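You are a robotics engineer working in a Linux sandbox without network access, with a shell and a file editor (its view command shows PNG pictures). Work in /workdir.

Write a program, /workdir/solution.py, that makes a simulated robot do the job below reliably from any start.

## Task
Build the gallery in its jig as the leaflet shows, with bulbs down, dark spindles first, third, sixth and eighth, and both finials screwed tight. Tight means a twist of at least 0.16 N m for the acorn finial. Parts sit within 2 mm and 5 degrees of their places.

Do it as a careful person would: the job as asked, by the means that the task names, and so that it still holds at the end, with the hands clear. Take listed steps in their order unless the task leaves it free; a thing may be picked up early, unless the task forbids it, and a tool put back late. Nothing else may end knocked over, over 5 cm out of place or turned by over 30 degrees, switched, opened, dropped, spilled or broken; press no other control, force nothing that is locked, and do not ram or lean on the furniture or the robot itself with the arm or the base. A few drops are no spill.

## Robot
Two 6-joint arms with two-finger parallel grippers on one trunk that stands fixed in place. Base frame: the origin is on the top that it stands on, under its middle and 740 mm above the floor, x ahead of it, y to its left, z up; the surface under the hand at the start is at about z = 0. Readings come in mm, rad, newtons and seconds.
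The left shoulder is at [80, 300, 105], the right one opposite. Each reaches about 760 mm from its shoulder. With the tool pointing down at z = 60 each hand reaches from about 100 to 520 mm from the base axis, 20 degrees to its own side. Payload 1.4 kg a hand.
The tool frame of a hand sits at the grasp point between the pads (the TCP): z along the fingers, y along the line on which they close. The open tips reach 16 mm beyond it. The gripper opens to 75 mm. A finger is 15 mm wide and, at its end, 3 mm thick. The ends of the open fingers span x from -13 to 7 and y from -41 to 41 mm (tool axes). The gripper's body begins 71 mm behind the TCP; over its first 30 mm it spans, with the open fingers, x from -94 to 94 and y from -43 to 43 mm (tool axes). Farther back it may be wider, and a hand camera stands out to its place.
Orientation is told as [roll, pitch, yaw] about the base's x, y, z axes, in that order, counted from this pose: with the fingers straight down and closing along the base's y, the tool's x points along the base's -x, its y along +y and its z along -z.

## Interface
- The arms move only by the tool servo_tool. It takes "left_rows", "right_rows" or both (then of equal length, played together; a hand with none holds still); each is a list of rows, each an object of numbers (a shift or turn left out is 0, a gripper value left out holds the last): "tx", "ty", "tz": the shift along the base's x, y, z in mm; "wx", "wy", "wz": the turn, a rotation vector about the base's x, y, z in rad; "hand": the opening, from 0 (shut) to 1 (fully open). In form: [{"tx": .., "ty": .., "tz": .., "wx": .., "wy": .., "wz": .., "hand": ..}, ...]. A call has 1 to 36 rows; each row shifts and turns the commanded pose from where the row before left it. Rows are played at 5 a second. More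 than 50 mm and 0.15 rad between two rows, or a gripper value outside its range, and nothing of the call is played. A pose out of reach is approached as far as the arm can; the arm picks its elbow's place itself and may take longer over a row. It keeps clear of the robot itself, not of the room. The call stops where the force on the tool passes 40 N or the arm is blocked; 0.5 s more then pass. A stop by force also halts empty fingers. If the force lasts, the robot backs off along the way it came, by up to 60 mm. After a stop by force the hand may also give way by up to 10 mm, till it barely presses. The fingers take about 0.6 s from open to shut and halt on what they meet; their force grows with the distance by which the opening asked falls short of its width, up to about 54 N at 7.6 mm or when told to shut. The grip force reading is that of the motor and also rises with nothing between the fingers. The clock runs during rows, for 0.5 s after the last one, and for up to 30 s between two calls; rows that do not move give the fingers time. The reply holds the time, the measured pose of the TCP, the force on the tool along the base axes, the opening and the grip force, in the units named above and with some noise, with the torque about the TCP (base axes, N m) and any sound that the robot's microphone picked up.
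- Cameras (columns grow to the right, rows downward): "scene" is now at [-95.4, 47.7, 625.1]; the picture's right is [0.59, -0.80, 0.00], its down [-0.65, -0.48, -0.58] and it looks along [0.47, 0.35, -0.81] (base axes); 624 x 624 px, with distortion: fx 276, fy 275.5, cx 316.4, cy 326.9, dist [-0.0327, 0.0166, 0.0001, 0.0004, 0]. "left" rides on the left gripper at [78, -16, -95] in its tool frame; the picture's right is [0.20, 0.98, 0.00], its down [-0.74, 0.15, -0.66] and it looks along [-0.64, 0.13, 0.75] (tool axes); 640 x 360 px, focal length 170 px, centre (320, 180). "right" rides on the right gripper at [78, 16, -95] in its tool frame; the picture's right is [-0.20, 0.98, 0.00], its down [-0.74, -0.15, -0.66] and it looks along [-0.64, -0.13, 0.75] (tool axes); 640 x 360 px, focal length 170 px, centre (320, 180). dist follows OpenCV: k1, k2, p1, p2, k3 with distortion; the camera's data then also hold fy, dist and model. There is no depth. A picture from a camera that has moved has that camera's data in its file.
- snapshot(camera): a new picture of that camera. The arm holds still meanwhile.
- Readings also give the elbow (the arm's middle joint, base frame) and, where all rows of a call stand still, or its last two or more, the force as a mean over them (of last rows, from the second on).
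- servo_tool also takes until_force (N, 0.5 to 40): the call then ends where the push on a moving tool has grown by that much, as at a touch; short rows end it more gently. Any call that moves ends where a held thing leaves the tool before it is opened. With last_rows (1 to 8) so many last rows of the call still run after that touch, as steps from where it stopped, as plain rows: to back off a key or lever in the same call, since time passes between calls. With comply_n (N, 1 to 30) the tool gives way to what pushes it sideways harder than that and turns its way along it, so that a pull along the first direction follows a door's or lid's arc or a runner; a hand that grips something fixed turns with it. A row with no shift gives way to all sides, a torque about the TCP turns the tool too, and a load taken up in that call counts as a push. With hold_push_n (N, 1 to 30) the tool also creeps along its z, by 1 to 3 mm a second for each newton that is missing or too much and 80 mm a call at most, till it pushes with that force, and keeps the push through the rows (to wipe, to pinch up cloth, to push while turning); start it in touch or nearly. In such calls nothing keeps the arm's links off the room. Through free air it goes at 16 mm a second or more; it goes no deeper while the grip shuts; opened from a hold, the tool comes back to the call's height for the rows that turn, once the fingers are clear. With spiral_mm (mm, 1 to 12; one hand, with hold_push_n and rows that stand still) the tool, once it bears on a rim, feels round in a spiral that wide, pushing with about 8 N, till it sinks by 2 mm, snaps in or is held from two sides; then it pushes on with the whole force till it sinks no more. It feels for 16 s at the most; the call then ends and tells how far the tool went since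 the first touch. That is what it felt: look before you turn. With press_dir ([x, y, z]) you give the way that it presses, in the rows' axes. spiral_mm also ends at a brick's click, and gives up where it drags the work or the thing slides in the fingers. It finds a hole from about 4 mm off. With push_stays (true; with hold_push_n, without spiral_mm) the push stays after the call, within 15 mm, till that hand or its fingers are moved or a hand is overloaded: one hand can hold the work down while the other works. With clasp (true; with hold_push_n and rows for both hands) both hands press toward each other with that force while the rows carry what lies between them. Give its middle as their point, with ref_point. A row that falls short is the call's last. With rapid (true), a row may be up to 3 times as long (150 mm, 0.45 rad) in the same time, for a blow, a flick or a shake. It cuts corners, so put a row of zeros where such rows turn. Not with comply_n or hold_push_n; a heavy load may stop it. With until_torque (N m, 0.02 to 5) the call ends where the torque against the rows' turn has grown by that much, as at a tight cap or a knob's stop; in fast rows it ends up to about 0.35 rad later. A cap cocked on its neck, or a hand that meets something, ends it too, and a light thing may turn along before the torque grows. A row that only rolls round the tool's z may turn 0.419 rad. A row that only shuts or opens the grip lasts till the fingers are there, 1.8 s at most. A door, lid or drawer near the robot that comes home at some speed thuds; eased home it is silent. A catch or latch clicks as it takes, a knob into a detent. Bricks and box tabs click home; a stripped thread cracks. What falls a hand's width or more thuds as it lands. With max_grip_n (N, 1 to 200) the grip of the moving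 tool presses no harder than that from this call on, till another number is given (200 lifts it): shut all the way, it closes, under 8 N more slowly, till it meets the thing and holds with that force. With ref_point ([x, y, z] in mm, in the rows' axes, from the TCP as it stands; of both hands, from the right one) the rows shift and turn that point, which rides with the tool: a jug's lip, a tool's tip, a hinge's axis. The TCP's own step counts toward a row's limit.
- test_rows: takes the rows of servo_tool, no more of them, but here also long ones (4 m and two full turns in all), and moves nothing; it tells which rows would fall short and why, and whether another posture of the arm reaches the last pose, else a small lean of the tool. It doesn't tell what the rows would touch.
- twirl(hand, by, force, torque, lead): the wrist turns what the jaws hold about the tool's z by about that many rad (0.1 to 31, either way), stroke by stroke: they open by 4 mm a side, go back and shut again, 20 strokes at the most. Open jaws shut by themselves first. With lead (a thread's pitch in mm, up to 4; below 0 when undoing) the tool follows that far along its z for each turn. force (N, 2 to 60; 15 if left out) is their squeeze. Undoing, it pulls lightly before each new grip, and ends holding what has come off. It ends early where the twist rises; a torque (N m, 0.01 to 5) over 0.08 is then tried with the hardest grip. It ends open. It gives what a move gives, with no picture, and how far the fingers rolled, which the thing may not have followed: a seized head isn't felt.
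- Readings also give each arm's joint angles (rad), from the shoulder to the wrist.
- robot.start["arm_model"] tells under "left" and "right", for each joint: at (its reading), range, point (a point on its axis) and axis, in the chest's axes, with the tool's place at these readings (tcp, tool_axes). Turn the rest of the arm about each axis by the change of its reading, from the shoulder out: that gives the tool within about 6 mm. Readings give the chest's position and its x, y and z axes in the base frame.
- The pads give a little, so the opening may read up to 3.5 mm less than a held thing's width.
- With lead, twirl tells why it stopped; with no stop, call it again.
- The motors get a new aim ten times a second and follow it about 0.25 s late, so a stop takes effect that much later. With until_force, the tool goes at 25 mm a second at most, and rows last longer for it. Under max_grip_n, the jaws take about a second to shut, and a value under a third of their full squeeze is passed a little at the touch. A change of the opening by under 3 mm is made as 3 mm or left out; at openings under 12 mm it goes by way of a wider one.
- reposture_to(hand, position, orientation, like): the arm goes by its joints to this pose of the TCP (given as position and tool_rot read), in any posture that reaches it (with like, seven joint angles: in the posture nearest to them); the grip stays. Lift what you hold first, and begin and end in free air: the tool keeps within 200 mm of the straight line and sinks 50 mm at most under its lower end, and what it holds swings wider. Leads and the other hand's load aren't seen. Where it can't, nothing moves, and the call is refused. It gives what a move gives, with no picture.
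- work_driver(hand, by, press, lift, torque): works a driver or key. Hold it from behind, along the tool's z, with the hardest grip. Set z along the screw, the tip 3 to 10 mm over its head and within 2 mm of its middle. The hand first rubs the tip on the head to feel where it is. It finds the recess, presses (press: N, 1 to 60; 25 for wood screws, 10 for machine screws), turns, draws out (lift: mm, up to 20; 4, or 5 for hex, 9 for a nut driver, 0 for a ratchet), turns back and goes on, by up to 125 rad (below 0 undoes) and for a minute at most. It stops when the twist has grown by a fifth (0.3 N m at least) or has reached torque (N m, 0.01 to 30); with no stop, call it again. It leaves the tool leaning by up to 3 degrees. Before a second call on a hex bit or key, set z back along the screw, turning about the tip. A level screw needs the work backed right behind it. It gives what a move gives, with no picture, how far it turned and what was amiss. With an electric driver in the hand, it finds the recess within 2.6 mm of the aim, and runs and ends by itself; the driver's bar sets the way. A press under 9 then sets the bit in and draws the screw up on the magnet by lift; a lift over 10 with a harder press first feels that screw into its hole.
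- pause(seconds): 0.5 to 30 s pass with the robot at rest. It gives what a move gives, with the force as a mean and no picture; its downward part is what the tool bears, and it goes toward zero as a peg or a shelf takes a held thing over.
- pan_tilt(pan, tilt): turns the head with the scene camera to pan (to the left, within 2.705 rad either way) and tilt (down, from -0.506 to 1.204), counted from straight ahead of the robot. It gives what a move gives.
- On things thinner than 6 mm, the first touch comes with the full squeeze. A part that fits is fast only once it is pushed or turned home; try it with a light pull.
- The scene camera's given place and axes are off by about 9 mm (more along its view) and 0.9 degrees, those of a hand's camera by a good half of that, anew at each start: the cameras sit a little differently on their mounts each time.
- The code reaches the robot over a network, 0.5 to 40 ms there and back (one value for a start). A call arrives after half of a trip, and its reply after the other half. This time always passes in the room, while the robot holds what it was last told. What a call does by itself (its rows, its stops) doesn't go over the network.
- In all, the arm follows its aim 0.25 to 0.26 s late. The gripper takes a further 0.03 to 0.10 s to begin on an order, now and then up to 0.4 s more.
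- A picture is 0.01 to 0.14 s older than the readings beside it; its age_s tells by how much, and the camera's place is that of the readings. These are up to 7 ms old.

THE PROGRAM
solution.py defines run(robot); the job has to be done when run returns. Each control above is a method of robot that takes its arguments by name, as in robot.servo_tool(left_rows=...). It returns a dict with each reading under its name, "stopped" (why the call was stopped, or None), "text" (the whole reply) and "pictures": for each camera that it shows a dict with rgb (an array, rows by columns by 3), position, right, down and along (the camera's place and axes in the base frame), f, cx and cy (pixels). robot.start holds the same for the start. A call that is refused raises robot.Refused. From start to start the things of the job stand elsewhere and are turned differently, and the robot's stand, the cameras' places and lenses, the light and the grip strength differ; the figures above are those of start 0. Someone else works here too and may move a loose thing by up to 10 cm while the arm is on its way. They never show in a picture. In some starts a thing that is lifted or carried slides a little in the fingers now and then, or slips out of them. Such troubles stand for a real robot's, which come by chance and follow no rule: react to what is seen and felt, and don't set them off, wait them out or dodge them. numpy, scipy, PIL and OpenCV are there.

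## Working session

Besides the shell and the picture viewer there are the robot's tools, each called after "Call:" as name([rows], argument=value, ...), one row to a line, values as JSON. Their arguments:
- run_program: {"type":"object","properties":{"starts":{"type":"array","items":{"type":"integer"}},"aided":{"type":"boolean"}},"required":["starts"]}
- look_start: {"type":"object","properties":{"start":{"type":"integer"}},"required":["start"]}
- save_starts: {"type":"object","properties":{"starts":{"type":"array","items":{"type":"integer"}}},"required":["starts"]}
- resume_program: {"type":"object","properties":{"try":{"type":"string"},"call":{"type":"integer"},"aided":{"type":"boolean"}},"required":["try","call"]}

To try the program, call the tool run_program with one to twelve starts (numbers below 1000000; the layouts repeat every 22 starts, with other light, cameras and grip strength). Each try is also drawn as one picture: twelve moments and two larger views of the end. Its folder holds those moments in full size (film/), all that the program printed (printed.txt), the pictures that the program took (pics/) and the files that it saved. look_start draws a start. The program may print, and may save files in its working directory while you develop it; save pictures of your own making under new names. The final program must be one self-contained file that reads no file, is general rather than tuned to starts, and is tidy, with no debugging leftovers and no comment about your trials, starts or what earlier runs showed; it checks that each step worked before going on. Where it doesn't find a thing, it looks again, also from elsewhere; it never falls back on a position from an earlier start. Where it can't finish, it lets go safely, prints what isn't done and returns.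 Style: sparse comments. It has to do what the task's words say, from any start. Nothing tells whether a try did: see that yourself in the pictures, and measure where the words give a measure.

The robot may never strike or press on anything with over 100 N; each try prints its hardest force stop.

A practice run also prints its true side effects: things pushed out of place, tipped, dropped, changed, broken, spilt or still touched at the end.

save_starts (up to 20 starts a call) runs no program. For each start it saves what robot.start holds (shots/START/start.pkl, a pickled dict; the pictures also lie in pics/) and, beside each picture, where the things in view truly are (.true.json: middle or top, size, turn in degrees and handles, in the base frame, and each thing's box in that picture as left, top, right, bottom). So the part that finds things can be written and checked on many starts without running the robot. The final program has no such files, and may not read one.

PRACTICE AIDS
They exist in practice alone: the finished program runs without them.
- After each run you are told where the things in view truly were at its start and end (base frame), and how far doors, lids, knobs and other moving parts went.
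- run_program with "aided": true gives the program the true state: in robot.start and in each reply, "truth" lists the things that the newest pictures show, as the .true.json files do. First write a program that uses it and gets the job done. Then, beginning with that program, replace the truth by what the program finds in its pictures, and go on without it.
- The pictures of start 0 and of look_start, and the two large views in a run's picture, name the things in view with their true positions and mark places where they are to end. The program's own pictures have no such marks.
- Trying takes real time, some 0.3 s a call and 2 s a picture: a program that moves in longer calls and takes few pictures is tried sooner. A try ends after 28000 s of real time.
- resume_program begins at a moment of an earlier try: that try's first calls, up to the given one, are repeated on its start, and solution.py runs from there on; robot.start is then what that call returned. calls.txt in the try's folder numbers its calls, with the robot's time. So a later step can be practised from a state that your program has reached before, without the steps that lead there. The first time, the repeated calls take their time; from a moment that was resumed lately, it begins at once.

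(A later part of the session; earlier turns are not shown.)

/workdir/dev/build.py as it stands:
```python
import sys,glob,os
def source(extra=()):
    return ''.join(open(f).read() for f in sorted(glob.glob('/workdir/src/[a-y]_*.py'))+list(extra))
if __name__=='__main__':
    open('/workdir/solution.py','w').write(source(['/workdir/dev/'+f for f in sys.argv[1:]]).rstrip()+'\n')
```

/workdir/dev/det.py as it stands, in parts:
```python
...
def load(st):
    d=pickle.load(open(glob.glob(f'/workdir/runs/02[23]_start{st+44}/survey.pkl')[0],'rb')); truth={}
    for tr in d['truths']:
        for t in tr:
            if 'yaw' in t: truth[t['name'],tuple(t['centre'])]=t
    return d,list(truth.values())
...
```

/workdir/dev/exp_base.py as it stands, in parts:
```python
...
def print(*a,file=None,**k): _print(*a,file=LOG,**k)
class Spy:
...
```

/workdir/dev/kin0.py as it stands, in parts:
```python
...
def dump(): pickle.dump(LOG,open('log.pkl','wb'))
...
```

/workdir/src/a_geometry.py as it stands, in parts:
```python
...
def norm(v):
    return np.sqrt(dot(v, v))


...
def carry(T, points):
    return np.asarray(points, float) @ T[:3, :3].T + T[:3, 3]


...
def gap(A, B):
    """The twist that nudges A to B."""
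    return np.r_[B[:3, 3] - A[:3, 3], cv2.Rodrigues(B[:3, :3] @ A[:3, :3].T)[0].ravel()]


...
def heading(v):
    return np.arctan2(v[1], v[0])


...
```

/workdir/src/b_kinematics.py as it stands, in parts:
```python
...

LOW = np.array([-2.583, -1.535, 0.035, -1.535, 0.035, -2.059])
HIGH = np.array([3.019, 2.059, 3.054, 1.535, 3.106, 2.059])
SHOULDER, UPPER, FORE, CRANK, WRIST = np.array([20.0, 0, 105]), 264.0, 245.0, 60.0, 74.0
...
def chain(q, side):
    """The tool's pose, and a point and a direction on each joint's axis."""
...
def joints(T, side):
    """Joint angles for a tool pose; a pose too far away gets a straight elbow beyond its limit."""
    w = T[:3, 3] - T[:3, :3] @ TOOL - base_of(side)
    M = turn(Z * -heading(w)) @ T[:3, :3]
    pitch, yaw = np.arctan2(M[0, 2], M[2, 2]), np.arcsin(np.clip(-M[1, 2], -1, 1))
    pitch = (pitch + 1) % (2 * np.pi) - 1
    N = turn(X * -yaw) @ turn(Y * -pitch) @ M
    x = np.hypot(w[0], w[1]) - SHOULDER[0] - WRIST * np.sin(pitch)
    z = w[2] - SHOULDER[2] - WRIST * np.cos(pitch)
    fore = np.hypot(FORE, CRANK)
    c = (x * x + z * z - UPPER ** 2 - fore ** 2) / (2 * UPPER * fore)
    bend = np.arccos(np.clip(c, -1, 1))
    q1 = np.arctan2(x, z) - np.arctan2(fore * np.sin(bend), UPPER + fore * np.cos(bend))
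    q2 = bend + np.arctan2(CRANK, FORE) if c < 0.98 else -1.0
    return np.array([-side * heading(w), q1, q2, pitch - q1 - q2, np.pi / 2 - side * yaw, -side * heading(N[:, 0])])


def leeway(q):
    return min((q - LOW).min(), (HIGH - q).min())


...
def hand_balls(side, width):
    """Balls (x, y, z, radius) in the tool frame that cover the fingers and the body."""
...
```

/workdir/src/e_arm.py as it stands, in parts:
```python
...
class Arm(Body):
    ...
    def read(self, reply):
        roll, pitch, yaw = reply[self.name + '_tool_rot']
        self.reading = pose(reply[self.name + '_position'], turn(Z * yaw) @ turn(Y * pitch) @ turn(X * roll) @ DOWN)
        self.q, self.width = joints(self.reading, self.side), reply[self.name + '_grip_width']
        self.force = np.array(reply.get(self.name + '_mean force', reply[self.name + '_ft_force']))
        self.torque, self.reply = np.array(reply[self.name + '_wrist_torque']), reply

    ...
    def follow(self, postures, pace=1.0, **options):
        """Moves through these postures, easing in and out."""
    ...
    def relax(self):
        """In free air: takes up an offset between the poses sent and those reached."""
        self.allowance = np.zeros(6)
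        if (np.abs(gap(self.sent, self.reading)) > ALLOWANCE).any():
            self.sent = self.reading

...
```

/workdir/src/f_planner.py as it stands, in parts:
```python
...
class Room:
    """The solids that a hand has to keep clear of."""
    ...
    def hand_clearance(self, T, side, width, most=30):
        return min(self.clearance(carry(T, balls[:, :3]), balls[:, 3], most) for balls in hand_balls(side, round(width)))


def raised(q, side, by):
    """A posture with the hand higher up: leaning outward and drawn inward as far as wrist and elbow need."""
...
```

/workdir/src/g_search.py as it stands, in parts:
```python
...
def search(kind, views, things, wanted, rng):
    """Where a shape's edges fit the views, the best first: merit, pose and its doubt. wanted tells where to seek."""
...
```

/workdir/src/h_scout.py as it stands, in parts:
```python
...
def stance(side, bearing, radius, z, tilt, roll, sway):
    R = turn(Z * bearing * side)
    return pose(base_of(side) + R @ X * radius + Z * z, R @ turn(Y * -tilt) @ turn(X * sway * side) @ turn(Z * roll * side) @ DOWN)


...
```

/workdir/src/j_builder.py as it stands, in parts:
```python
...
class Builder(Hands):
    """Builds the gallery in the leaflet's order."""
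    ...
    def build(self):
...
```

```bash
cd /workdir; ls runs/025_start47 | head -50 | tr '\n' ' '; echo; grep -n "PLAN spindle" runs/025_start47/log.txt | head; sed -n '/PLAN spindle/,$p' runs/025_start47/log.txt | cut -c1-210 | head -70
```

```text
calls.txt film film.png foot_rail.pkl log.txt ov001.jpg ov002.jpg ov003.jpg ov004.jpg ov005.jpg ov006.jpg ov007.jpg ov008.jpg ov009.jpg ov010.jpg ov011.jpg ov012.jpg ov013.jpg ov014.jpg ov015.jpg ov016.jpg ov017.jpg ov018.jpg ov019.jpg ov020.jpg ov021.jpg ov022.jpg ov023.jpg ov024.jpg ov025.jpg ov026.jpg ov027.jpg ov028.jpg ov029.jpg ov030.jpg ov031.jpg ov032.jpg ov033.jpg ov034.jpg ov035.jpg ov036.jpg ov037.jpg ov038.jpg ov039.jpg ov040.jpg ov041.jpg ov042.jpg ov043.jpg ov044.jpg ov045.jpg 
41:PLAN spindle [149.  90.  51.] lean 0 left tilt 20 cost 0.2 z [ 0.17 -0.3  -0.94] yz -0.00 direct 0.1s
PLAN spindle [149.  90.  51.] lean 0 left tilt 20 cost 0.2 z [ 0.17 -0.3  -0.94] yz -0.00 direct 0.1s
  look 19 [79] t181 [-0.1  0.1  0.4 -0.5 -1.5  0.9] ji94 st80 sp96 sp80 sp83 sp81 sp87 sp70 sp87 le88 fo84 
  look 20 [81] t183 [-0.1 -0.   0.  -0.1 -0.   0.3] ji92 st84 sp98 sp85 sp86 sp85 sp91 sp84 le95 fo84 
  look 21 [90] t196 [-0.2  0.5 -0.   2.9  1.5  2.5] ji82 *sp64 le59 fo94 to87 bo95 fi59 fi80 [-0.2  0.3  0.3 -9.6 -8.8  3.4]
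  also 21 [90] t196 [-0.2  0.5 -0.   2.8  1.6  2.4] ji82 *sp72 le59 fo91 to87 bo95 fi59 fi80 [  -3.9    1.4    7.   -22.1 -106.5    8.1]
  also 21 [90] t196 [-0.2  0.5 -0.   2.8  1.6  2.4] ji83 *sp68 le59 fo94 to87 bo95 fi59 fi80 [ 0.   0.   0.   0.  -0.  -0.1]
  look 22 [94] t202 [-0.2 -0.1 -0.   1.3  0.6  0.2] ji92 *sp68 le67 fo88 to96 bo97 fi62 fi83 [-0.3  0.   0.2  0.9  0.5 -0.2]
  also 22 [94] t202 [-0.2 -0.1 -0.   1.3  0.6  0.2] ji91 *sp70 le67 fo86 to96 bo97 fi62 fi83 [-0.3  0.1  0.3  0.5  1.1  0.1]
  also 22 [94] t202 [-0.2 -0.1 -0.   1.3  0.6  0.2] ji90 *sp70 le67 fo88 to96 bo100 fi62 fi87 [-0.   0.  -0.   0.1 -0.1  0.3]
  look 23 [96] t203 [-0.   0.  -0.   0.2 -0.4  0.6] ji90 *sp60 le61 fo82 to93 bo95 fi50 fi83 [-0.2  0.   0.1  0.6  1.1 -0.1]
  also 23 [96] t203 [-0.   0.   0.   0.2 -0.3  0.5] ji89 *sp65 le61 fo80 to93 bo97 fi56 fi87 [ 0.  -0.   0.   0.  -0.   0.1]
  also 23 [96] t203 [-0.   0.   0.   0.2 -0.3  0.5] ji89 *sp61 le61 fo80 to93 bo97 fi56 fi87 [ 0.  -0.   0.  -0.8  0.2  0.3]
    press [98] to z 119.2 miss [-0.3 -0.3  0.4 -1.1  2.5  0.7] F [-0. -0.  1.] w 12.5
    press [99] to z 112.8 miss [-0.8 -0.8  3.8 -0.2 -1.4 -0.5] F [-1. -1. 18.] w 12.5
    press [100] to z 118.8 miss [ 0.7 -1.  -0.9 -1.  -1.9 -2.7] F [-1. -2. -2.] w 12.5
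    press [101] to z 111.0 miss [-0.2 -0.7  4.6  1.5 -4.3 -4.7] F [ 0. -0. 20.] w 12.5
    press [102] to z 117.8 miss [-0.2  1.1 -0.3  3.8 -4.7 -2.5] F [-3. -2. -1.] w 12.5
    press [103] to z 110.7 miss [-0.9  1.   5.3  5.4 -4.4 -0.5] F [-1.  0. 19.] w 12.5
    press [104] to z 116.7 miss [-0.4  1.6  0.6  3.6 -3.8  0.7] F [-2. -1.  5.] w 12.5
  look 24 [107] t216 [-0.2  0.1 -0.3 -0.3  1.3 -0.2] ji92 sp38 le67 fo82 to97 bo95 po79 fi62 fi87 
  look 25 [110] t219 [ 0.2  0.3 -0.2  0.5  1.8  1.7] ji78 sp28 le100 fo84 to97 bo90 po86 po92 fi67 
LETGO spindle left 1.0 lost match 0.28
  look 26 [112] t221 [-0.1 -0.   0.2  0.3  0.6 -1.5] ji91 st90 sp82 le74 fo75 to91 bo83 po84 po88 fi80 
  look 27 [114] t223 [ 0.  -0.   0.1 -0.5  0.   0.7] ji88 st90 sp91 le76 fo70 to96 bo86 po81 po87 fi77 
  look 28 [116] t225 [ 0.4  0.3 -0.2  0.4  0.5  2. ] ji87 le100 fo91 to87 bo93 po83 fi63 fi63 
  look 29 [118] t226 [-0.  -0.1 -0.1 -0.3  0.7 -0.1] ji90 le100 fo91 to90 bo93 po80 fi63 fi63 
PICK spindle [221. 597.  17.] axis [-1.    0.02 -0.02] lean 91 rating 0.64 62 59 69 69 4.2s
  look 30 [121] t235 [ 0.5  0.1  0.5 -0.7  1.5 -0.4] ji89 le95 fo78 to89 bo89 po90 po83 fi100 fi100 
  look 31 [123] t238 [ 0.2 -0.1  0.  -1.1 -0.3 -0.7] le80 to87 bo76 po96 po95 fi80 
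  look 32 [125] t240 [-0.5  0.1  0.2 -0.3  0.6  0.9] ji100 to50 bo53 po74 po51 fi92 fi100 
PICK spindle [252. 598.  17.] axis [ 1.   -0.02 -0.02] lean 91 rating 0.50 51 52 68 71 30 41 37 3.8s
PICK spindle [ 92. 435.   8.] axis [-0.38  0.92 -0.04] lean 92 rating 0.89 88 92 95 5.9s
  look 33 [128] t254 [-0.  -0.   0.1 -1.   0.3  2.2] ji50 le72 fo52 to71 bo96 po80 fi62 fi55 
  [130] left hand out of reach, approached as far as the arm can: row 7 (row 7: the arm would meet the robot's body; short by 4.0 mm and 0.087 rad)
trouble: the arm was stopped on its way
  look 34 [132] t260 [ 0.   0.1 -0.  -0.2  1.3  0.1] ji94 st90 sp70 le76 fo71 to92 bo83 po86 po93 fi61 
  look 35 [134] t261 [ 0.1  0.1  0.  -0.1 -0.1 -2. ] ji93 st89 sp82 le76 fo73 to90 bo87 po86 po88 fi76 
  look 36 [136] t264 [ 0.5  0.2 -0.2 -0.1  0.4  1.8] ji84 le100 fo92 to90 bo98 po86 fi60 fi57 
  look 37 [138] t265 [ 0.1  0.  -0.   0.1  0.1  0.3] ji85 le100 fo90 to86 bo96 po85 fi63 fi63 
PICK spindle [264. 598.  17.] axis [-1.    0.   -0.02] lean 91 rating 0.65 62 67 67 69 4.2s
  look 38 [140] t272 [ 0.5 -0.   0.2 -0.4  0.9 -0. ] ji89 le100 fo82 to88 bo81 po88 po78 fi96 
  look 39 [142] t274 [ 0.2 -0.2  0.  -0.9 -0.2 -0.3] le65 to80 bo85 po100 po92 fi73 fi93 
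  look 40 [144] t276 [-0.5  0.3  0.  -0.4  0.3  0.9] ji95 fo66 to63 bo57 po92 po65 fi100 fi96 
PICK spindle [275. 598.  17.] axis [-1.   -0.05 -0.02] lean 91 rating 0.49 66 58 64 65 26 37 35 4.8s
PICK spindle [ 92. 435.   8.] axis [-0.38  0.92 -0.04] lean 92 rating 0.86 87 89 91 5.8s
  look 41 [147] t291 [-0.  -0.   0.1 -0.5  0.4  2.2] ji43 le70 fo53 to70 bo98 po70 fi69 fi45 
  [149] left hand out of reach, approached as far as the arm can: row 7 (row 7: the arm would meet the robot's body; short by 3.0 mm and 0.087 rad)
trouble: the arm was stopped on its way
  look 42 [151] t297 [-0.1  0.   0.  -0.1  0.9 -0.8] ji93 st91 le76 fo74 to89 bo82 po80 po93 fi50 
  look 43 [153] t298 [ 0.   0.   0.1  0.   0.1 -0. ] ji91 st90 le78 fo73 to90 bo80 po83 po94 fi58 
  look 44 [155] t301 [ 0.2  0.2 -0.1  0.3  0.6  1.7] ji90 le100 fo88 to89 bo93 po84 fi63 fi67 
  look 45 [157] t302 [ 0.  -0.  -0.  -0.1 -0.1 -1. ] ji84 le100 fo87 to90 bo91 po79 fi60 fi73 
PICK spindle [258. 595.  17.] axis [ 1.    0.05 -0.02] lean 91 rating 0.64 58 60 69 72 4.1s
  look 46 [160] t311 [ 0.5 -0.4  0.4 -1.4  1.  -1.1] ji87 le100 fo71 to88 bo81 po88 po81 fi96 
  look 47 [162] t313 [ 0.2 -0.1 -0.1 -0.3  0.1  0.2] le63 to86 bo87 po93 fi87 fi92 
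  look 48 [164] t316 [-0.4  0.2  0.1 -1.8 -0.6  0.8] ji95 to58 bo52 po85 po72 fi100 fi92 
PICK spindle [271. 598.  17.] axis [-1.   -0.04 -0.02] lean 91 rating 0.52 62 65 68 69 27 39 38 4.4s
PICK spindle [ 92. 435.   8.] axis [-0.38  0.92 -0.04] lean 93 rating 0.86 87 87 92 6.0s
  look 49 [167] t330 [ 0.1 -0.   0.1  0.2 -0.6  2.5] ji46 le77 fo55 to71 bo100 po78 fi72 fi53 
  [169] left hand out of reach, approached as far as the arm can: row 7 (row 7: the arm would meet the robot's body; short by 4.0 mm and 0.087 rad)
trouble: the arm was stopped on its way
  look 50 [171] t336 [-0.  -0.1 -0.2 -0.8  0.4 -3.2] ji92 st91 le73 fo69 to89 bo81 po82 po93 fi71 
  look 51 [173] t338 [-0.2  0.1  0.1  0.9  0.8  2.4] ji90 st93 le80 fo70 to74 bo82 po71 po82 fi68 
  look 52 [175] t340 [ 0.2 -0.  -0.2 -0.4  1.1 -3.5] ji87 le100 fo86 to90 bo94 po85 fi67 fi57 
  look 53 [177] t342 [ 0.1  0.1 -0.1  0.2  0.2  1.5] ji89 le100 fo87 to89 bo94 po85 fi57 fi57 
PICK spindle [258. 596.  17.] axis [ 1.    0.05 -0.02] lean 91 rating 0.67 64 57 74 77 4.6s
  look 54 [179] t349 [ 0.2 -0.1  0.1 -0.8  0.9 -0.1] ji88 le100 fo80 to90 bo81 po89 po81 fi92 
  look 55 [181] t352 [ 0.2 -0.  -0.4 -1.4  0.7 -0.4] le63 to86 bo84 po92 fi83 fi92 
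  look 56 [183] t354 [-0.4 -0.1 -0.1 -1.3  1.   1.3] ji96 to60 bo60 po90 po73 fi100 fi100 
PICK spindle [259. 596.  17.] axis [ 1.    0.05 -0.02] lean 91 rating 0.52 58 60 79 79 25 36 33 5.7s
```

View /workdir/runs/025_start47/ov022.jpg

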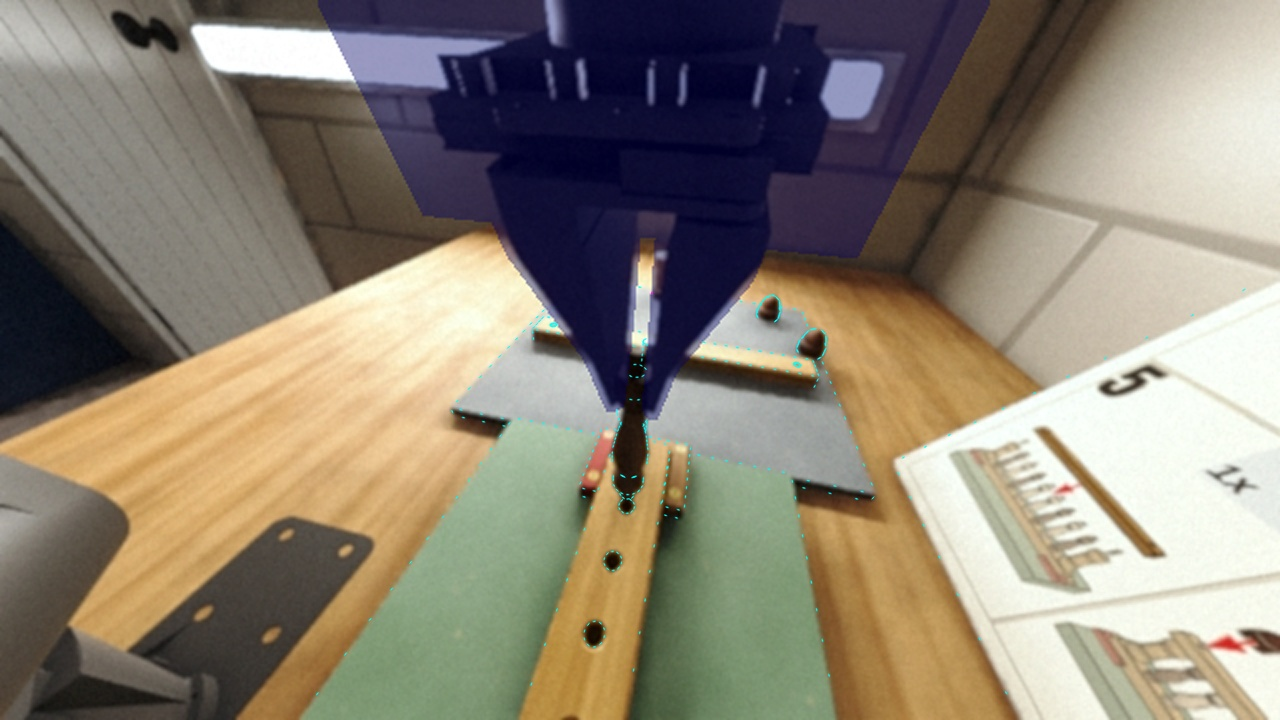

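```bash
cd /workdir; grep -E "^  (look|also)" runs/025_start44/log.txt | grep '\*' | sed -E 's/.*(look|also) ([0-9]+) .*(\*[a-z]+[0-9]+).*(\[[^]]*\]) *$/\1 \2 \3 \4/' | head -120 | awk '{printf "%s | ", $0; if (NR%2==0) print ""}'
```

```text
look 16 *fo93 [ 0.1 -0.  -0.8 -2.3  1.3 -3. ] | look 17 *fo97 [ 0.   0.  -0.1 -1.7  0.7 -0.3] | 
look 21 *sp91 [-0.5  0.3 -0.1 -7.9 -5.5  2.8] | also 21 *sp85 [ -2.1   0.6   2.5  -9.6 -43.4   3.2] | 
look 22 *sp94 [ 0.3  0.  -0.2 -1.2  6.7  0.4] | look 26 *sp81 [-0.2 -0.5 -0.1  6.9  3.4 -1.2] | 
also 26 *sp76 [ 3.4 -2.  -0.4 27.1 64.6 -4.7] | look 27 *sp75 [ 0.1 -0.1 -0.1  0.4  1.5 -0.1] | 
also 27 *sp77 [ 3.  -1.  -0.7 14.1 53.4 -0.8] | look 31 *sp96 [ 0.1  0.3 -0.2 -5.5  5.4  1. ] | 
look 32 *sp94 [ 0.6 -0.   0.   0.5 11.5 -0.1] | look 36 *sp75 [-0.6  0.4 -0.2 -5.1 -4.2  0.9] | 
also 36 *sp76 [-0.7  0.7 -0.3 -9.9 -8.7  1.6] | look 37 *sp77 [-0.1  0.1 -0.  -2.6 -3.2  0.4] | 
also 37 *sp76 [-0.3  0.3  0.1 -6.2 -5.3  1. ] | look 41 *sp91 [-1.   0.5 -0.7 -4.5  8.1  0.8] | 
also 41 *sp91 [ -0.8   0.7  -1.7 -10.2  -1.2   1.6] | look 42 *sp91 [-0.4  0.1 -0.1 -2.3 -6.8  0.4] | 
also 42 *sp96 [ -0.5   0.3  -0.2  -6.1 -10.6   1.2] | look 46 *sp98 [-0.1  0.2 -0.  -4.1 -3.6  0.7] | 
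look 47 *sp92 [ 0.1  0.   0.   0.1  1.2 -0. ] | also 47 *sp91 [ 0.1 -0.   0.1  0.4  1.7 -0. ] | 
look 48 *sp91 [-0.1  0.  -0.1 -0.8 -3.4  0.1] | also 48 *sp94 [-0.   0.  -0.3 -1.7 -6.   0. ] | 
look 52 *sp91 [ 0.3  0.2  0.2 -4.9 -7.6  0.8] | also 52 *sp91 [ 0.1  0.4  0.5 -7.7 -6.9  1.4] | 
look 53 *sp91 [-0.1  0.  -0.  -1.  -2.6  0.2] | also 53 *sp91 [-0.   0.1 -0.1 -2.2 -4.4  0.2] | 
look 57 *sp92 [-0.  -0.2  0.   2.1  2.9 -0.8] | also 57 *sp92 [-0.1 -0.2  0.2  3.2  5.2 -1.2] | 
look 58 *sp92 [-0.1 -0.1  0.1  1.8 -1.3 -0.6] | also 58 *sp94 [-0.2 -0.2  0.2  4.1 -0.4 -1.6] | 
look 62 *po72 [ 0.2 -0.   0.3  5.4 -0.3 -2. ] | also 62 *po70 [ 0.  0.  0.  0. -0.  0.] | 
also 62 *po71 [0.  0.  0.  0.1 0.1 0.1] | look 63 *po70 [-0.1 -0.   0.1  1.8  0.5 -0.6] | 
also 63 *po72 [-0.  0.  0.  0. -0.  0.] | also 63 *po69 [-0.  0.  0. -0. -0.  0.] | 
look 67 *po87 [-0.1 -0.2 -0.1  1.9  7.1 -0.7] | also 67 *po88 [-0.2 -0.3  0.1  3.7 12.7 -1.3] | 
look 68 *po84 [ 0.  -0.   0.   0.7  2.4 -0.3] | also 68 *po83 [ 0.  -0.1  0.2  1.7  5.7 -0.7] | 
look 72 *to89 [ 0.2 -0.9  0.9 -6.9 -2.6 -2.2] | also 72 *to97 [ -0.2  -0.8   1.6 -10.   -5.3  -0.7] | 
look 73 *to100 [-0.2  0.   0.3  2.2 -1.9  1. ] | look 74 *to84 [-0.1  0.   0.3  1.  -1.4  0.6] | 
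also 74 *to97 [-0.1  0.1  0.8  3.  -5.8  2.4] | look 75 *to100 [-0.2 -0.  -0.1 -1.6  2.1 -1.3] | 
look 79 *fi83 [ 0.5 -0.2  0.2 -0.9  2.9  0.5] | also 79 *fi100 [  2.3  -0.2  -0.7   0.4 142.9  -0.5] | 
look 80 *fi91 [ 0.5 -0.  -0.5  1.5 19.6 -1.4] | also 80 *fi91 [ 0.9 -0.1 -1.   3.9 32.7 -3.1] | 
look 81 *fi95 [ 0.3 -0.  -0.3  0.4  9.1 -0.3] | look 82 *fi100 [ 0.1 -0.  -0.2  1.   2.1 -0.8] | 
look 83 *fi100 [ 0.2 -0.  -0.1 -0.4  5.8  0.4] | look 84 *fi86 [ 0.1 -0.  -0.1  0.2  1.7 -0.2] | 
also 84 *fi91 [ 0.3 -0.  -0.3  1.1  1.6 -0.9] | look 85 *fi100 [ 0.1 -0.  -0.1  0.1  2.  -0. ] | 
look 86 *fi100 [ 0.2 -0.  -0.2  0.6 14.  -1.1] | look 87 *fi100 [ 0.1 -0.  -0.2  0.4 11.3 -0.6] | 
look 88 *fi100 [ 0.2 -0.  -0.1  1.   9.6 -1.3] | look 89 *fi100 [ 0.  -0.  -0.   0.2  3.3 -0.1] | 
look 90 *fi95 [ 0.1 -0.  -0.1  1.1  6.9 -1.5] | look 91 *fi95 [ 0.1 -0.  -0.   0.6  2.7 -0.5] | 
look 92 *fi91 [ 0.1  0.  -0.  -0.9  1.7  1.3] | also 92 *fi91 [ 0.2  0.  -0.1 -4.1  4.3  3.7] | 
look 93 *fi95 [-0.1 -0.  -0.1  1.4 -3.5 -1.5] | look 94 *fi100 [ 0.1 -0.  -0.1  0.7  3.7 -0.7] | 
look 95 *fi100 [-0.1 -0.   0.   0.2 -2.9 -0.3] | look 96 *fi100 [ 0.1 -0.  -0.   0.7  1.9 -0.8] | 
look 97 *fi100 [-0.  -0.   0.   0.1 -2.5 -0.2] | look 98 *fi100 [ 0.  -0.  -0.1 -0.1  3.3  0.1] | 
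look 99 *fi95 [ 0.  -0.  -0.   1.5 -2.5 -1.4] | look 100 *fi100 [ 0.1 -0.  -0.1  0.4  5.2 -0.4] | 
look 101 *fi100 [-0.  -0.  -0.   1.1 -2.3 -1.1] | look 102 *fi95 [-0.  -0.   0.1 -0.2 -4.6 -0.1] | 
look 103 *fi100 [-0.  -0.  -0.1  0.5  3.3 -0.4] | look 104 *fi95 [-0.1 -0.   0.  -0.  -3.  -0. ] | 
look 105 *fi91 [ 0.1 -0.  -0.1  0.5  1.7 -0.4] | also 105 *fi91 [ 0.2 -0.  -0.1  1.6  4.8 -1.8] | 
look 106 *fi91 [ -0.5   0.    0.6  -3.2 -41.6   0.5] | also 106 *fi95 [  -1.7    0.1    1.5   -9.5 -105.1    4.5] | 
look 117 *fi89 [-1.3 -0.1 -1.1 -0.4  7.   0.2] | also 117 *fi95 [-0.3 -0.1 -1.9 -0.4 56.1  0.5] | 
look 118 *fi100 [ 0.2 -0.  -0.1  2.5 15.5 -1.1] | look 119 *fi86 [ 0.2 -0.  -0.   1.3 17.8 -0.5] | 
also 119 *fi95 [  1.9  -0.1  -0.7   4.7 148.2  -2.8] | look 120 *fi95 [-0.  -0.1 -0.1  2.9  1.5 -1.5] | 
look 121 *fi95 [ 0.  -0.  -0.   1.9  7.7 -0.9] | look 122 *fi95 [ 0.2  0.  -0.1 -0.6  8.9  0. ] | 
look 123 *fi95 [-0.  -0.  -0.1  0.5  0.8 -0.3] | look 124 *fi100 [-0.  -0.  -0.   1.3 -1.4 -0.8] | 
look 125 *fi100 [-0.  -0.   0.   0.6 -3.4 -0.4] | look 126 *fi100 [ 0.   0.  -0.  -0.1  2.4  0. ] | 
look 127 *fi100 [-0.1 -0.   0.   0.8 -2.6 -0.5] | look 128 *fi100 [ 0.1  0.  -0.  -0.3  3.8  0.1] | 
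look 129 *fi100 [-0.  -0.  -0.   0.8 -0.8 -0.5] | look 130 *fi100 [ 0.  -0.   0.   0.3  0.5 -0.2] | 
look 131 *fi95 [ 0.1  0.  -0.1 -0.2  9.7 -0.1] | look 132 *fi100 [-0.1 -0.   0.   0.2 -3.8 -0.1] | 
look 133 *fi100 [ 0.1  0.  -0.  -0.   3.2 -0. ] | look 134 *fi100 [ 0.   0.  -0.   0.  -0.6 -0. ] | 
look 135 *fi95 [-0.  -0.  -0.   0.5 -1.8 -0.3] | look 136 *fi95 [-0.  -0.   0.   0.2 -1.  -0.1] | 
look 137 *fi95 [ 0.  -0.   0.   0.3 -0.  -0.2] | look 138 *fi100 [ 0.1  0.  -0.  -0.1  2.4  0. ] | 
look 139 *fi95 [-0.  -0.  -0.   0.2  0.8 -0.1] | look 140 *fi95 [ 0.1  0.  -0.1 -0.5  7.2  0.2] | 
look 141 *fi100 [-0.   0.  -0.   0.1 -0.9 -0.1] | look 142 *fi100 [ 0.1  0.  -0.1 -0.6  8.   0.3] | 
look 143 *fi100 [-0.1 -0.  -0.   0.1 -2.9 -0.1] | look 144 *fi100 [ 0.1  0.  -0.   0.1  1.3 -0.2] | 
look 145 *fi100 [-0.1  0.   0.  -0.2 -3.5  0.1] | look 146 *fi100 [ 0.   0.   0.  -0.1 -0.6  0.1] | 
look 147 *fi100 [-0.  -0.  -0.  -0.1 -1.2  0.1] | look 148 *fi100 [ 0.   0.   0.  -0.1  0.6  0.1] | 
look 149 *fi100 [ 0.1  0.  -0.1 -0.3  8.2  0.2] | look 150 *fi95 [-0.   0.  -0.1  0.2 -5.4 -0.1] | 
look 151 *fi100 [ 0.   0.   0.  -0.1  0.7  0.1] | look 152 *fi100 [-0.   0.   0.  -0.1 -0.4  0.1] | 
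```

```bash
cd /workdir; grep -E "CHECKPOINT" runs/025_start44/log.txt; ls -l --time-style=full-iso runs/025_start44/*.pkl | awk '{print $7,$9}' | sort | head -20; head -5 runs/025_start44/calls.txt | cut -c1-200; sed -n '/PLAN spindle/,$p' runs/025_start44/log.txt | cut -c1-170 | head -24
```

```text
CHECKPOINT survey call 48 t 135
CHECKPOINT foot rail call 74 t 172
CHECKPOINT spindle 8 call 101 t 207
CHECKPOINT spindle 7 call 128 t 242
CHECKPOINT spindle 6 call 157 t 276
CHECKPOINT spindle 5 call 184 t 307
CHECKPOINT spindle 4 call 208 t 334
CHECKPOINT spindle 3 call 241 t 368
CHECKPOINT spindle 2 call 268 t 398
CHECKPOINT spindle 1 call 298 t 428
CHECKPOINT post 1 call 336 t 474
CHECKPOINT post 2 call 377 t 520
CHECKPOINT top rail call 416 t 561
CHECKPOINT finial 1 call 1084 t 1240
CHECKPOINT finial 2 call 1356 t 1618
22:02:26.638234784 runs/025_start44/survey.pkl
22:03:02.613377251 runs/025_start44/foot_rail.pkl
22:03:34.848768965 runs/025_start44/spindle_8.pkl
22:04:06.990910741 runs/025_start44/spindle_7.pkl
22:04:37.166531586 runs/025_start44/spindle_6.pkl
22:05:06.873616673 runs/025_start44/spindle_5.pkl
22:05:35.763950772 runs/025_start44/spindle_4.pkl
22:06:09.949009292 runs/025_start44/spindle_3.pkl
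22:06:41.277929816 runs/025_start44/spindle_2.pkl
22:07:12.629832594 runs/025_start44/spindle_1.pkl
22:08:09.601385728 runs/025_start44/post_1.pkl
22:09:12.319457345 runs/025_start44/post_2.pkl
22:10:07.028836598 runs/025_start44/top_rail.pkl
22:32:42.062815003 runs/025_start44/finial_1.pkl
22:47:48.817277889 runs/025_start44/finial_2.pkl
1 1.2 s servo_tool
2 2.3 s servo_tool
3 4.0 s servo_tool
4 5.4 s servo_tool
5 5.4 s snapshot
PLAN spindle [128.  79.  51.] lean 0 left tilt 20 cost 0.2 z [ 0.09 -0.33 -0.94] yz -0.00 direct 0.1s
  look 19 [78] t180 [-0.   0.2 -0.1  0.3 -1.3 -3.9] ji93 st95 sp92 sp85 sp85 sp92 sp88 sp90 sp85 sp92 le89 fo86 
  look 20 [80] t182 [ 0.1  0.1 -0.2  0.3 -1.1  2. ] ji93 st94 sp92 sp76 sp94 sp94 sp97 sp94 sp96 le100 fo75 
  look 21 [90] t197 [-0.3  0.7  0.2  0.3 -0.3  5.2] ji96 *sp91 le59 fo87 to98 bo100 po95 fi78 fi100 [-0.5  0.3 -0.1 -7.9 -5.5  2.8]
  also 21 [90] t197 [-0.3  0.7  0.2  0.3 -0.3  5.2] ji96 *sp85 le59 fo87 to96 bo100 po95 fi78 fi100 [ -2.1   0.6   2.5  -9.6 -43.4   3.2]
  look 22 [92] t198 [-0.1 -0.3  0.2 -0.9 -1.3 -2.8] ji97 *sp94 le59 fo93 to93 bo100 po92 fi78 fi98 [ 0.3  0.  -0.2 -1.2  6.7  0.4]
    press [95] to z 114.3 miss [-0.9  0.9 -1.2  1.4  5.3  3.9] F [2. 1. 2.] w 12.5
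    press [96] to z 108.4 miss [-1.   1.2 -0.8  1.3  5.3  5.7] F [2. 0. 2.] w 12.5
    press [97] to z 105.8 miss [-1.5  1.1  1.3  4.3  2.5  6.4] F [ 2.  0. 12.] w 12.5
    press [98] to z 109.9 miss [-1.   1.4 -1.7  4.3  2.4  6.3] F [-3. -1. -1.] w 12.5
  look 23 [101] t207 [ 0.1  0.1  0.  -0.3 -0.4 -0.4] ji94 sp91 le67 fo93 to96 bo100 po89 fi78 fi98 
LETGO spindle left -1.0 [ 0.16 -0.54  0.  ] match 0.91
CHECKPOINT spindle 8 call 101 t 207
PLAN spindle [129.   4.  51.] lean 0 left tilt 10 cost 0.0 z [ 0.05 -0.17 -0.98] yz 0.00 direct 0.1s
  look 24 [105] t215 [-0.   0.1  0.   0.4 -1.1 -0.7] st96 sp97 sp86 sp94 sp91 sp98 sp78 sp88 
  look 25 [107] t217 [-0.1  0.   0.3 -0.9 -0.5 -0.8] st94 sp95 sp94 sp94 sp91 sp94 sp73 sp82 
  look 26 [117] t232 [-0.5 -0.   0.3  0.2 -0.3  2.2] ji96 *sp81 le68 fo94 to93 bo100 po88 fi94 fi100 [-0.2 -0.5 -0.1  6.9  3.4 -1.2]
  also 26 [117] t232 [-0.5 -0.   0.3  0.1 -0.3  2.2] ji96 *sp76 le68 fo94 to93 bo100 po88 fi88 fi100 [ 3.4 -2.  -0.4 27.1 64.6 -4.7]
  look 27 [119] t233 [ 0.  -0.1  0.1  0.  -0.8 -0.7] ji98 *sp75 sp88 le75 fo93 to97 bo97 po100 fi100 fi98 [ 0.1 -0.1 -0.1  0.4  1.5 -0.1]
  also 27 [119] t233 [ 0.  -0.1  0.   0.  -0.8 -0.8] ji98 *sp77 sp88 le75 fo92 to97 bo97 po100 fi100 fi98 [ 3.  -1.  -0.7 14.1 53.4 -0.8]
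    press [122] to z 114.6 miss [-0.7 -0.2 -1.2 -3.7  2.4  7.5] F [2. 0. 1.] w 12.5
    press [123] to z 108.6 miss [-0.5 -0.6 -0.5 -3.7  0.5  4.7] F [2. 1. 5.] w 12.5
    press [124] to z 106.1 miss [-0.6 -0.9  1.5 -3.7  0.5  4.5] F [ 1.  2. 13.] w 12.5
    press [125] to z 110.3 miss [-0.4 -0.6 -1.8 -1.7 -1.8  4. ] F [-3. -2. -2.] w 12.5
```

```bash
cd /workdir; grep -E "screw|STROKE|LETGO fin" runs/025_start44/log.txt | awk '/screw/{ if ($2>36) print; next} {print}' | cut -c1-120
```

```text
LETGO finial left 6.3 lost match 1.00
LETGO finial left -1.0 [0.12 1.01 0.  ] match 0.89
STROKE left tilt 0 span 3.75
   screw 36.27 az 3.60 twist 0.068 excess -0.009 z 1.89 [3.1 0.2 0.2] 26.6
   screw 36.69 az 3.18 twist 0.056 excess -0.005 z 1.83 [ 3.  -1.6  0.1] 26.6
   screw 37.11 az 2.76 twist 0.056 excess -0.024 z 1.76 [ 2.1 -1.4  0.5] 26.6
   screw 37.50 az 2.37 twist 0.085 excess 0.010 z 1.70 [-1.8  2.8  0.1] 26.6
   screw 37.92 az 5.70 twist 0.065 excess 0.003 z 1.75 [-2.7  2.6 -0.1] 26.2
   screw 38.34 az 5.28 twist 0.108 excess 0.036 z 1.68 [-2.4  3.3  0.9] 26.2
   screw 38.76 az 4.86 twist 0.016 excess -0.054 z 1.61 [-3.2  3.4  0. ] 26.2
   screw 39.18 az 4.44 twist 0.058 excess -0.010 z 1.55 [-1.8  2.4 -0.8] 26.2
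   screw 39.60 az 4.02 twist 0.049 excess -0.016 z 1.48 [ 3.2 -1.3  0.2] 26.2
   screw 39.85 az 3.77 twist 0.069 excess -0.001 z 1.44 [ 1.3 -0.5 -0.2] 26.2
   screw 40.10 az 3.52 twist 0.128 excess 0.052 z 1.40 [ 4.  -0.2  0.2] 26.2
   screw 40.35 az 3.27 twist 0.274 excess 0.213 z 1.36 [-3.3  1.7  0.5] 26.2
   screw 40.45 az 3.17 twist 0.249 excess 0.188 z 1.34 [ 2.1 -0.2  0.1] 26.2
   screw 40.55 az 3.07 twist 0.348 excess 0.288 z 1.33 [ 3.8  0.4 -0.6] 26.2
LETGO finial left -0.7 lost match 1.00
LETGO finial left -1.6 [0.37 0.53 0.02] match 0.95
STROKE left tilt 0 span 4.20
   screw 36.25 az 4.97 twist 0.121 excess 0.034 z 1.36 [1.  2.2 6.4] 25.8
   screw 36.50 az 4.72 twist 0.111 excess 0.024 z 1.32 [1.7 0.6 6.8] 25.8
   screw 36.75 az 4.47 twist 0.100 excess 0.031 z 1.28 [ 2.4 -0.9  6.9] 25.8
   screw 37.00 az 4.22 twist 0.129 excess 0.060 z 1.24 [3.2 1.2 7.3] 25.8
   screw 37.25 az 3.97 twist 0.070 excess 0.000 z 1.20 [1.7 0.  8.3] 25.8
   screw 37.50 az 3.72 twist 0.110 excess 0.051 z 1.16 [0.8 0.5 7.1] 25.8
   screw 37.75 az 3.47 twist 0.090 excess 0.029 z 1.12 [-1.  -2.5  6. ] 25.8
   screw 37.80 az 3.42 twist 0.111 excess 0.050 z 1.11 [-1.6 -3.8  4. ] 25.8
   screw 38.05 az 7.37 twist 0.096 excess 0.024 z 1.07 [-2.3 -0.9  9.8] 27.0
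   screw 38.30 az 7.12 twist 0.112 excess 0.041 z 1.03 [-5.7  0.9  8.6] 27.0
   screw 38.55 az 6.87 twist 0.137 excess 0.059 z 0.99 [-2.2 -2.8  4.2] 27.0
   screw 38.80 az 6.62 twist 0.117 excess 0.043 z 0.95 [-1.9 -2.2  4. ] 27.0
   screw 39.05 az 6.37 twist 0.067 excess -0.000 z 0.91 [-2.9  1.3  6.5] 27.0
   screw 39.30 az 6.12 twist 0.097 excess 0.013 z 0.87 [-3.   0.2  7.8] 27.0
   screw 39.55 az 5.87 twist 0.167 excess 0.080 z 0.83 [-3.5 -0.2  6.5] 27.0
   screw 39.65 az 5.77 twist 0.200 excess 0.111 z 0.82 [-0.2  3.  11.1] 27.0
   screw 39.75 az 5.67 twist 0.190 excess 0.100 z 0.80 [-0.4  3.1  7.4] 27.0
   screw 39.85 az 5.57 twist 0.138 excess 0.028 z 0.79 [-3.1 -1.3  5.3] 27.0
   screw 40.10 az 5.32 twist 0.198 excess 0.105 z 0.75 [-2.3 -0.2  4.5] 27.0
   screw 40.20 az 5.22 twist 0.171 excess 0.075 z 0.73 [1.9 5.  9.2] 27.0
   screw 40.30 az 5.12 twist 0.232 excess 0.138 z 0.71 [ 2.5  4.4 11.4] 27.0
   screw 40.40 az 5.02 twist 0.131 excess 0.042 z 0.70 [1.8 2.  7.7] 27.0
   screw 40.65 az 4.77 twist 0.230 excess 0.141 z 0.66 [ 1.7  4.4 10.1] 27.0
   screw 40.75 az 4.67 twist 0.139 excess 0.050 z 0.64 [-1.8 -2.5  4.2] 27.0
   screw 41.00 az 4.42 twist 0.301 excess 0.213 z 0.60 [ 4.1  3.7 12.1] 27.0
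   screw 41.10 az 4.32 twist 0.260 excess 0.176 z 0.59 [ 1.9  0.8 10.2] 26.6
   screw 41.20 az 4.22 twist 0.240 excess 0.165 z 0.57 [ 0.2 -1.2  7.7] 26.6
   screw 41.30 az 4.12 twist 0.260 excess 0.191 z 0.55 [ 3.   0.8 12.6] 26.6
   screw 41.40 az 4.02 twist 0.260 excess 0.190 z 0.54 [2.  1.3 7.4] 26.6
   screw 41.50 az 3.92 twist 0.280 excess 0.210 z 0.52 [ 3.2  0.  11.4] 26.6
   screw 41.60 az 3.82 twist 0.319 excess 0.254 z 0.51 [ 2.5  1.  11.2] 26.6
   screw 41.70 az 3.72 twist 0.249 excess 0.180 z 0.49 [ 2.5  1.1 12.7] 26.6
   screw 41.80 az 3.62 twist 0.319 excess 0.249 z 0.48 [ 2.6 -0.5  9.3] 26.6
   screw 41.90 az 3.52 twist 0.290 excess 0.213 z 0.46 [ 2.4 -2.2 10.2] 26.6
   screw 42.00 az 3.42 twist 0.380 excess 0.303 z 0.44 [ 2.1 -2.9 11. ] 26.6
```

```bash
cd /workdir; python - <<'E'
import re
p='src/b_kinematics.py'; s=open(p).read()
s=s.replace("LOW = np.array([-2.583, -1.535, 0.035, -1.535, 0.035, -2.059])","LOW = np.array([-2.583, -1.535, 0.4, -1.535, 0.035, -2.059])")
s=s.replace('''    """Joint angles for a tool pose; a pose too far away gets a straight elbow beyond its limit."""''','''    """Joint angles for a tool pose; a pose too far away takes the elbow beyond its limit."""''')
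s=s.replace('''    bend = np.arccos(np.clip(c, -1, 1))
''','''    bend = np.arccos(np.clip(c, -1, 0.987))
''')
s=s.replace('''    q2 = bend + np.arctan2(CRANK, FORE) if c < 0.98 else -1.0
    return np.array([-side * heading(w), q1, q2, pitch - q1 - q2, np.pi / 2 - side * yaw, -side * heading(N[:, 0])])
''','''    q2, beyond = bend + np.arctan2(CRANK, FORE), max(np.hypot(x, z) - 514.6, 0) / 100
    return np.array([-side * heading(w), q1, q2 - beyond, pitch - q1 - q2, np.pi / 2 - side * yaw, -side * heading(N[:, 0])])
''')
open(p,'w').write(s)
E
cat > dev/exp12.py <<'E'
def run(robot):
    import json
    rng=np.random.default_rng(1); J=Builder(Spy(robot)); a=J.arms[0]; out=[]
    a.follow([raised(a.q,1,40)]); a.follow([joints(stance(1,0.3,230,190,0.3,0,0),1)]); a.relax()
    while len(out)<500:
        T=stance(1,rng.uniform(-1.6,1.6),rng.uniform(70,230),rng.uniform(20,220),rng.uniform(-.6,.7),rng.uniform(-2,2),rng.normal()*.25)
        q=joints(T,1)
        if leeway(q)<.05 or Room([]).hand_clearance(T,1,75)<0: continue
        q0=joints(a.sent,1); P=[chain(q0+(q-q0)*f,1)[0] for f in np.linspace(0,1,9)]
        rows=[dict(zip(('tx','ty','tz','wx','wy','wz'),gap(A,B).tolist())) for A,B in zip(P,P[1:])]
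        r=robot.test_rows(left_rows=rows); out.append((q0.tolist(),q.tolist(),r['text']))
    json.dump(out,open('self.json','w'))
E
python dev/build.py devlib.py exp_base.py exp12.py
```

```text
(no output)
```

Call:
run_program(starts=[3], aided=true)

```text
start 3: the program ran to its end; ended at 7 s after 502 calls; force stops 0; side effects: none; picture: runs/026_start3/film.png
truly, at the start (base frame, mm): gallery jig middle [235.0, 330.0, 18.0], turned -90.0 degrees; gallery foot rail middle [235.0, 550.0, 62.0], turned 0.0 degrees; gallery top rail middle [235.0, 625.0, 17.0], turned 0.0 degrees; end post middle [106.0, 746.0, 39.0], turned -26.0 degrees; end post middle [205.0, 762.0, 39.0], turned -96.0 degrees; dark spindle middle [148.0, 89.0, 51.0], turned -90.0 degrees; dark spindle middle [203.0, 88.0, 51.0], turned -90.0 degrees; dark spindle middle [258.0, 88.0, 51.0], turned -90.0 degrees; dark spindle middle [313.0, 88.0, 51.0], turned -90.0 degrees; pale spindle middle [147.0, 14.0, 51.0], turned -90.0 degrees; pale spindle middle [202.0, 13.0, 51.0], turned -90.0 degrees; pale spindle middle [257.0, 13.0, 51.0], turned -90.0 degrees; pale spindle middle [312.0, 13.0, 51.0], turned -90.0 degrees; acorn finial middle [349.0, 750.0, 25.0], turned -46.0 degrees; acorn finial middle [388.0, 677.0, 25.0], turned 133.0 degrees; gallery leaflet middle [525.0, 330.0, 133.0], turned -90.0 degrees
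truly, at the end (base frame, mm): gallery jig middle [235.0, 330.0, 18.0], turned -90.0 degrees; gallery foot rail middle [235.0, 550.0, 62.0], turned 0.0 degrees; gallery top rail middle [235.0, 625.0, 17.0], turned 0.0 degrees; end post middle [106.0, 746.0, 39.0], turned -26.0 degrees; dark spindle middle [148.0, 89.0, 51.0], turned -90.0 degrees; dark spindle middle [203.0, 88.0, 51.0], turned -90.0 degrees; dark spindle middle [258.0, 88.0, 51.0], turned -90.0 degrees; dark spindle middle [313.0, 88.0, 51.0], turned -90.0 degrees; pale spindle middle [147.0, 14.0, 51.0], turned -90.0 degrees; pale spindle middle [202.0, 13.0, 51.0], turned -90.0 degrees; pale spindle middle [257.0, 13.0, 51.0], turned -90.0 degrees; pale spindle middle [312.0, 13.0, 51.0], turned -90.0 degrees; acorn finial middle [349.0, 750.0, 25.0], turned -46.0 degrees; acorn finial middle [388.0, 677.0, 25.0], turned 133.0 degrees; gallery leaflet middle [525.0, 330.0, 133.0], turned -90.0 degrees; left gallery parts board middle [235.0, 645.0, 5.0], turned -90.0 degrees
```

```bash
cd /workdir; cat > /tmp/self.py <<'E'
import sys,json,re; sys.path.insert(0,'/workdir/dev')
import build; exec(build.source())
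D=json.load(open('/workdir/runs/026_start3/self.json'))
print(D[0][2][:400]); n=0
def segd(P,a,b):
    t=np.clip((P-a)@(b-a)/((b-a)@(b-a)),0,1); return norm(P-a-t[:,None]*(b-a))
ok=[];bad=[]
for q0,q,txt in D:
    q0,q=np.array(q0),np.array(q)
    m=re.search(r'row (\d+): ([^;)]*)',txt)
    first=int(m.group(1)) if m else 9
    if m and 'body' not in m.group(2): print(m.group(0)); continue
    for k in range(1,min(first,8)+1):
        qq=q0+(q-q0)*k/8; T,pts,ax=chain(qq,1); f,b=hand_balls(1,75); B=np.vstack([f,b]); P=carry(T,B[:,:3])
        d=segd(P,pts[1],pts[2])-B[:,3]; i=d.argmin()
        row=(d[i],Room([]).hand_clearance(T,1,75,99),*B[i,:3],*qq)
        (bad if k==first else ok).append(row)
ok,bad=np.array(ok),np.array(bad); np.set_printoptions(precision=1,suppress=True,linewidth=200)
print(len(ok),len(bad)); print(bad[np.argsort(-bad[:,0])][:25]); print(np.percentile(ok[:,0],[0,1,2,5,10]))
E
python /tmp/self.py
```

```text
every row is in reach
3938 53
[[103.7   1.9  -1.8  46.3 -37.   -1.7   0.2   2.2   1.3   1.6   0.9]
 [ 92.5   4.   -3.9  48.4 -47.    0.7   0.2   2.3   1.2   1.3   1. ]
 [ 78.9  32.3   4.1  40.4  -2.    0.7   0.3   2.2   1.4   1.3   0.5]
 [ 76.9   7.2  -5.   32.  -98.   -1.7  -0.6   2.6   0.8   1.5   1.2]
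 [ 76.5  16.4  -4.8  49.2 -58.   -1.6  -0.3   2.4   1.1   1.6   0.8]
 [ 76.4   5.  -22.   49.2 -58.    1.4  -0.2   2.4   1.2   1.9   1.7]
 [ 75.3   7.5 -22.  -49.2 -58.    1.6  -0.4   2.5   1.    1.5  -1.5]
 [ 70.   14.2  -4.8 -49.2 -58.    1.8  -0.4   2.5   1.    1.7  -1.1]
 [ 67.4  14.2  -4.8 -49.2 -58.    1.2  -0.3   2.4   1.2   1.1  -1.5]
 [ 63.5  30.1  -4.8  49.2 -58.    1.1  -0.4   2.4   1.2   1.5   1. ]
 [ 57.6  22.3 -33.2  48.4 -47.   -1.7  -0.6   2.4   1.2   1.6   1.5]
 [ 54.4   1.1 -39.3 -49.2 -58.   -0.8  -0.3   2.5   1.2   1.4  -1.7]
 [ 52.    8.9  78.  -16.  -97.   -1.3  -0.2   2.4   1.2   1.5  -0.6]
 [ 51.9  15.1 -42.5 -32.  -98.    0.1  -0.8   2.7   1.    1.9  -1.4]
 [ 50.2   2.1  -4.8  49.2 -58.    0.3  -0.5   2.6   1.    1.5   1.1]
 [ 50.   13.2  -4.8  49.2 -58.   -0.3  -0.2   2.5   1.2   1.3   0.5]
 [ 49.7  15.2  -3.9 -48.4 -47.   -0.9  -0.4   2.4   1.3   1.6  -1.1]
 [ 49.4  16.1  -4.8  49.2 -58.   -1.   -0.6   2.6   1.1   1.5   1.1]
 [ 47.7  14.6  -4.8 -49.2 -58.   -0.   -0.7   2.6   1.1   1.5  -1.4]
 [ 47.5  11.6 -39.3  49.2 -58.    0.5  -1.2   2.6   1.1   1.4   1.4]
 [ 46.8   8.   -4.8  49.2 -58.   -0.7  -0.4   2.6   1.1   1.2   0.4]
 [ 45.    1.   78.  -16.  -97.   -0.7  -0.2   2.5   0.9   2.1  -0.3]
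 [ 44.5   2.6   4.5  40.    3.   -1.7  -0.8   2.3   1.4   1.6   0.6]
 [ 43.4  12.5  78.  -16.  -97.    1.4  -0.2   2.4   1.2   1.5   0.2]
 [ 43.3   8.7  78.  -16.  -97.    1.3  -0.7   2.3   1.5   1.5   0.2]]
[25.4 45.1 51.  61.1 72.5]
```

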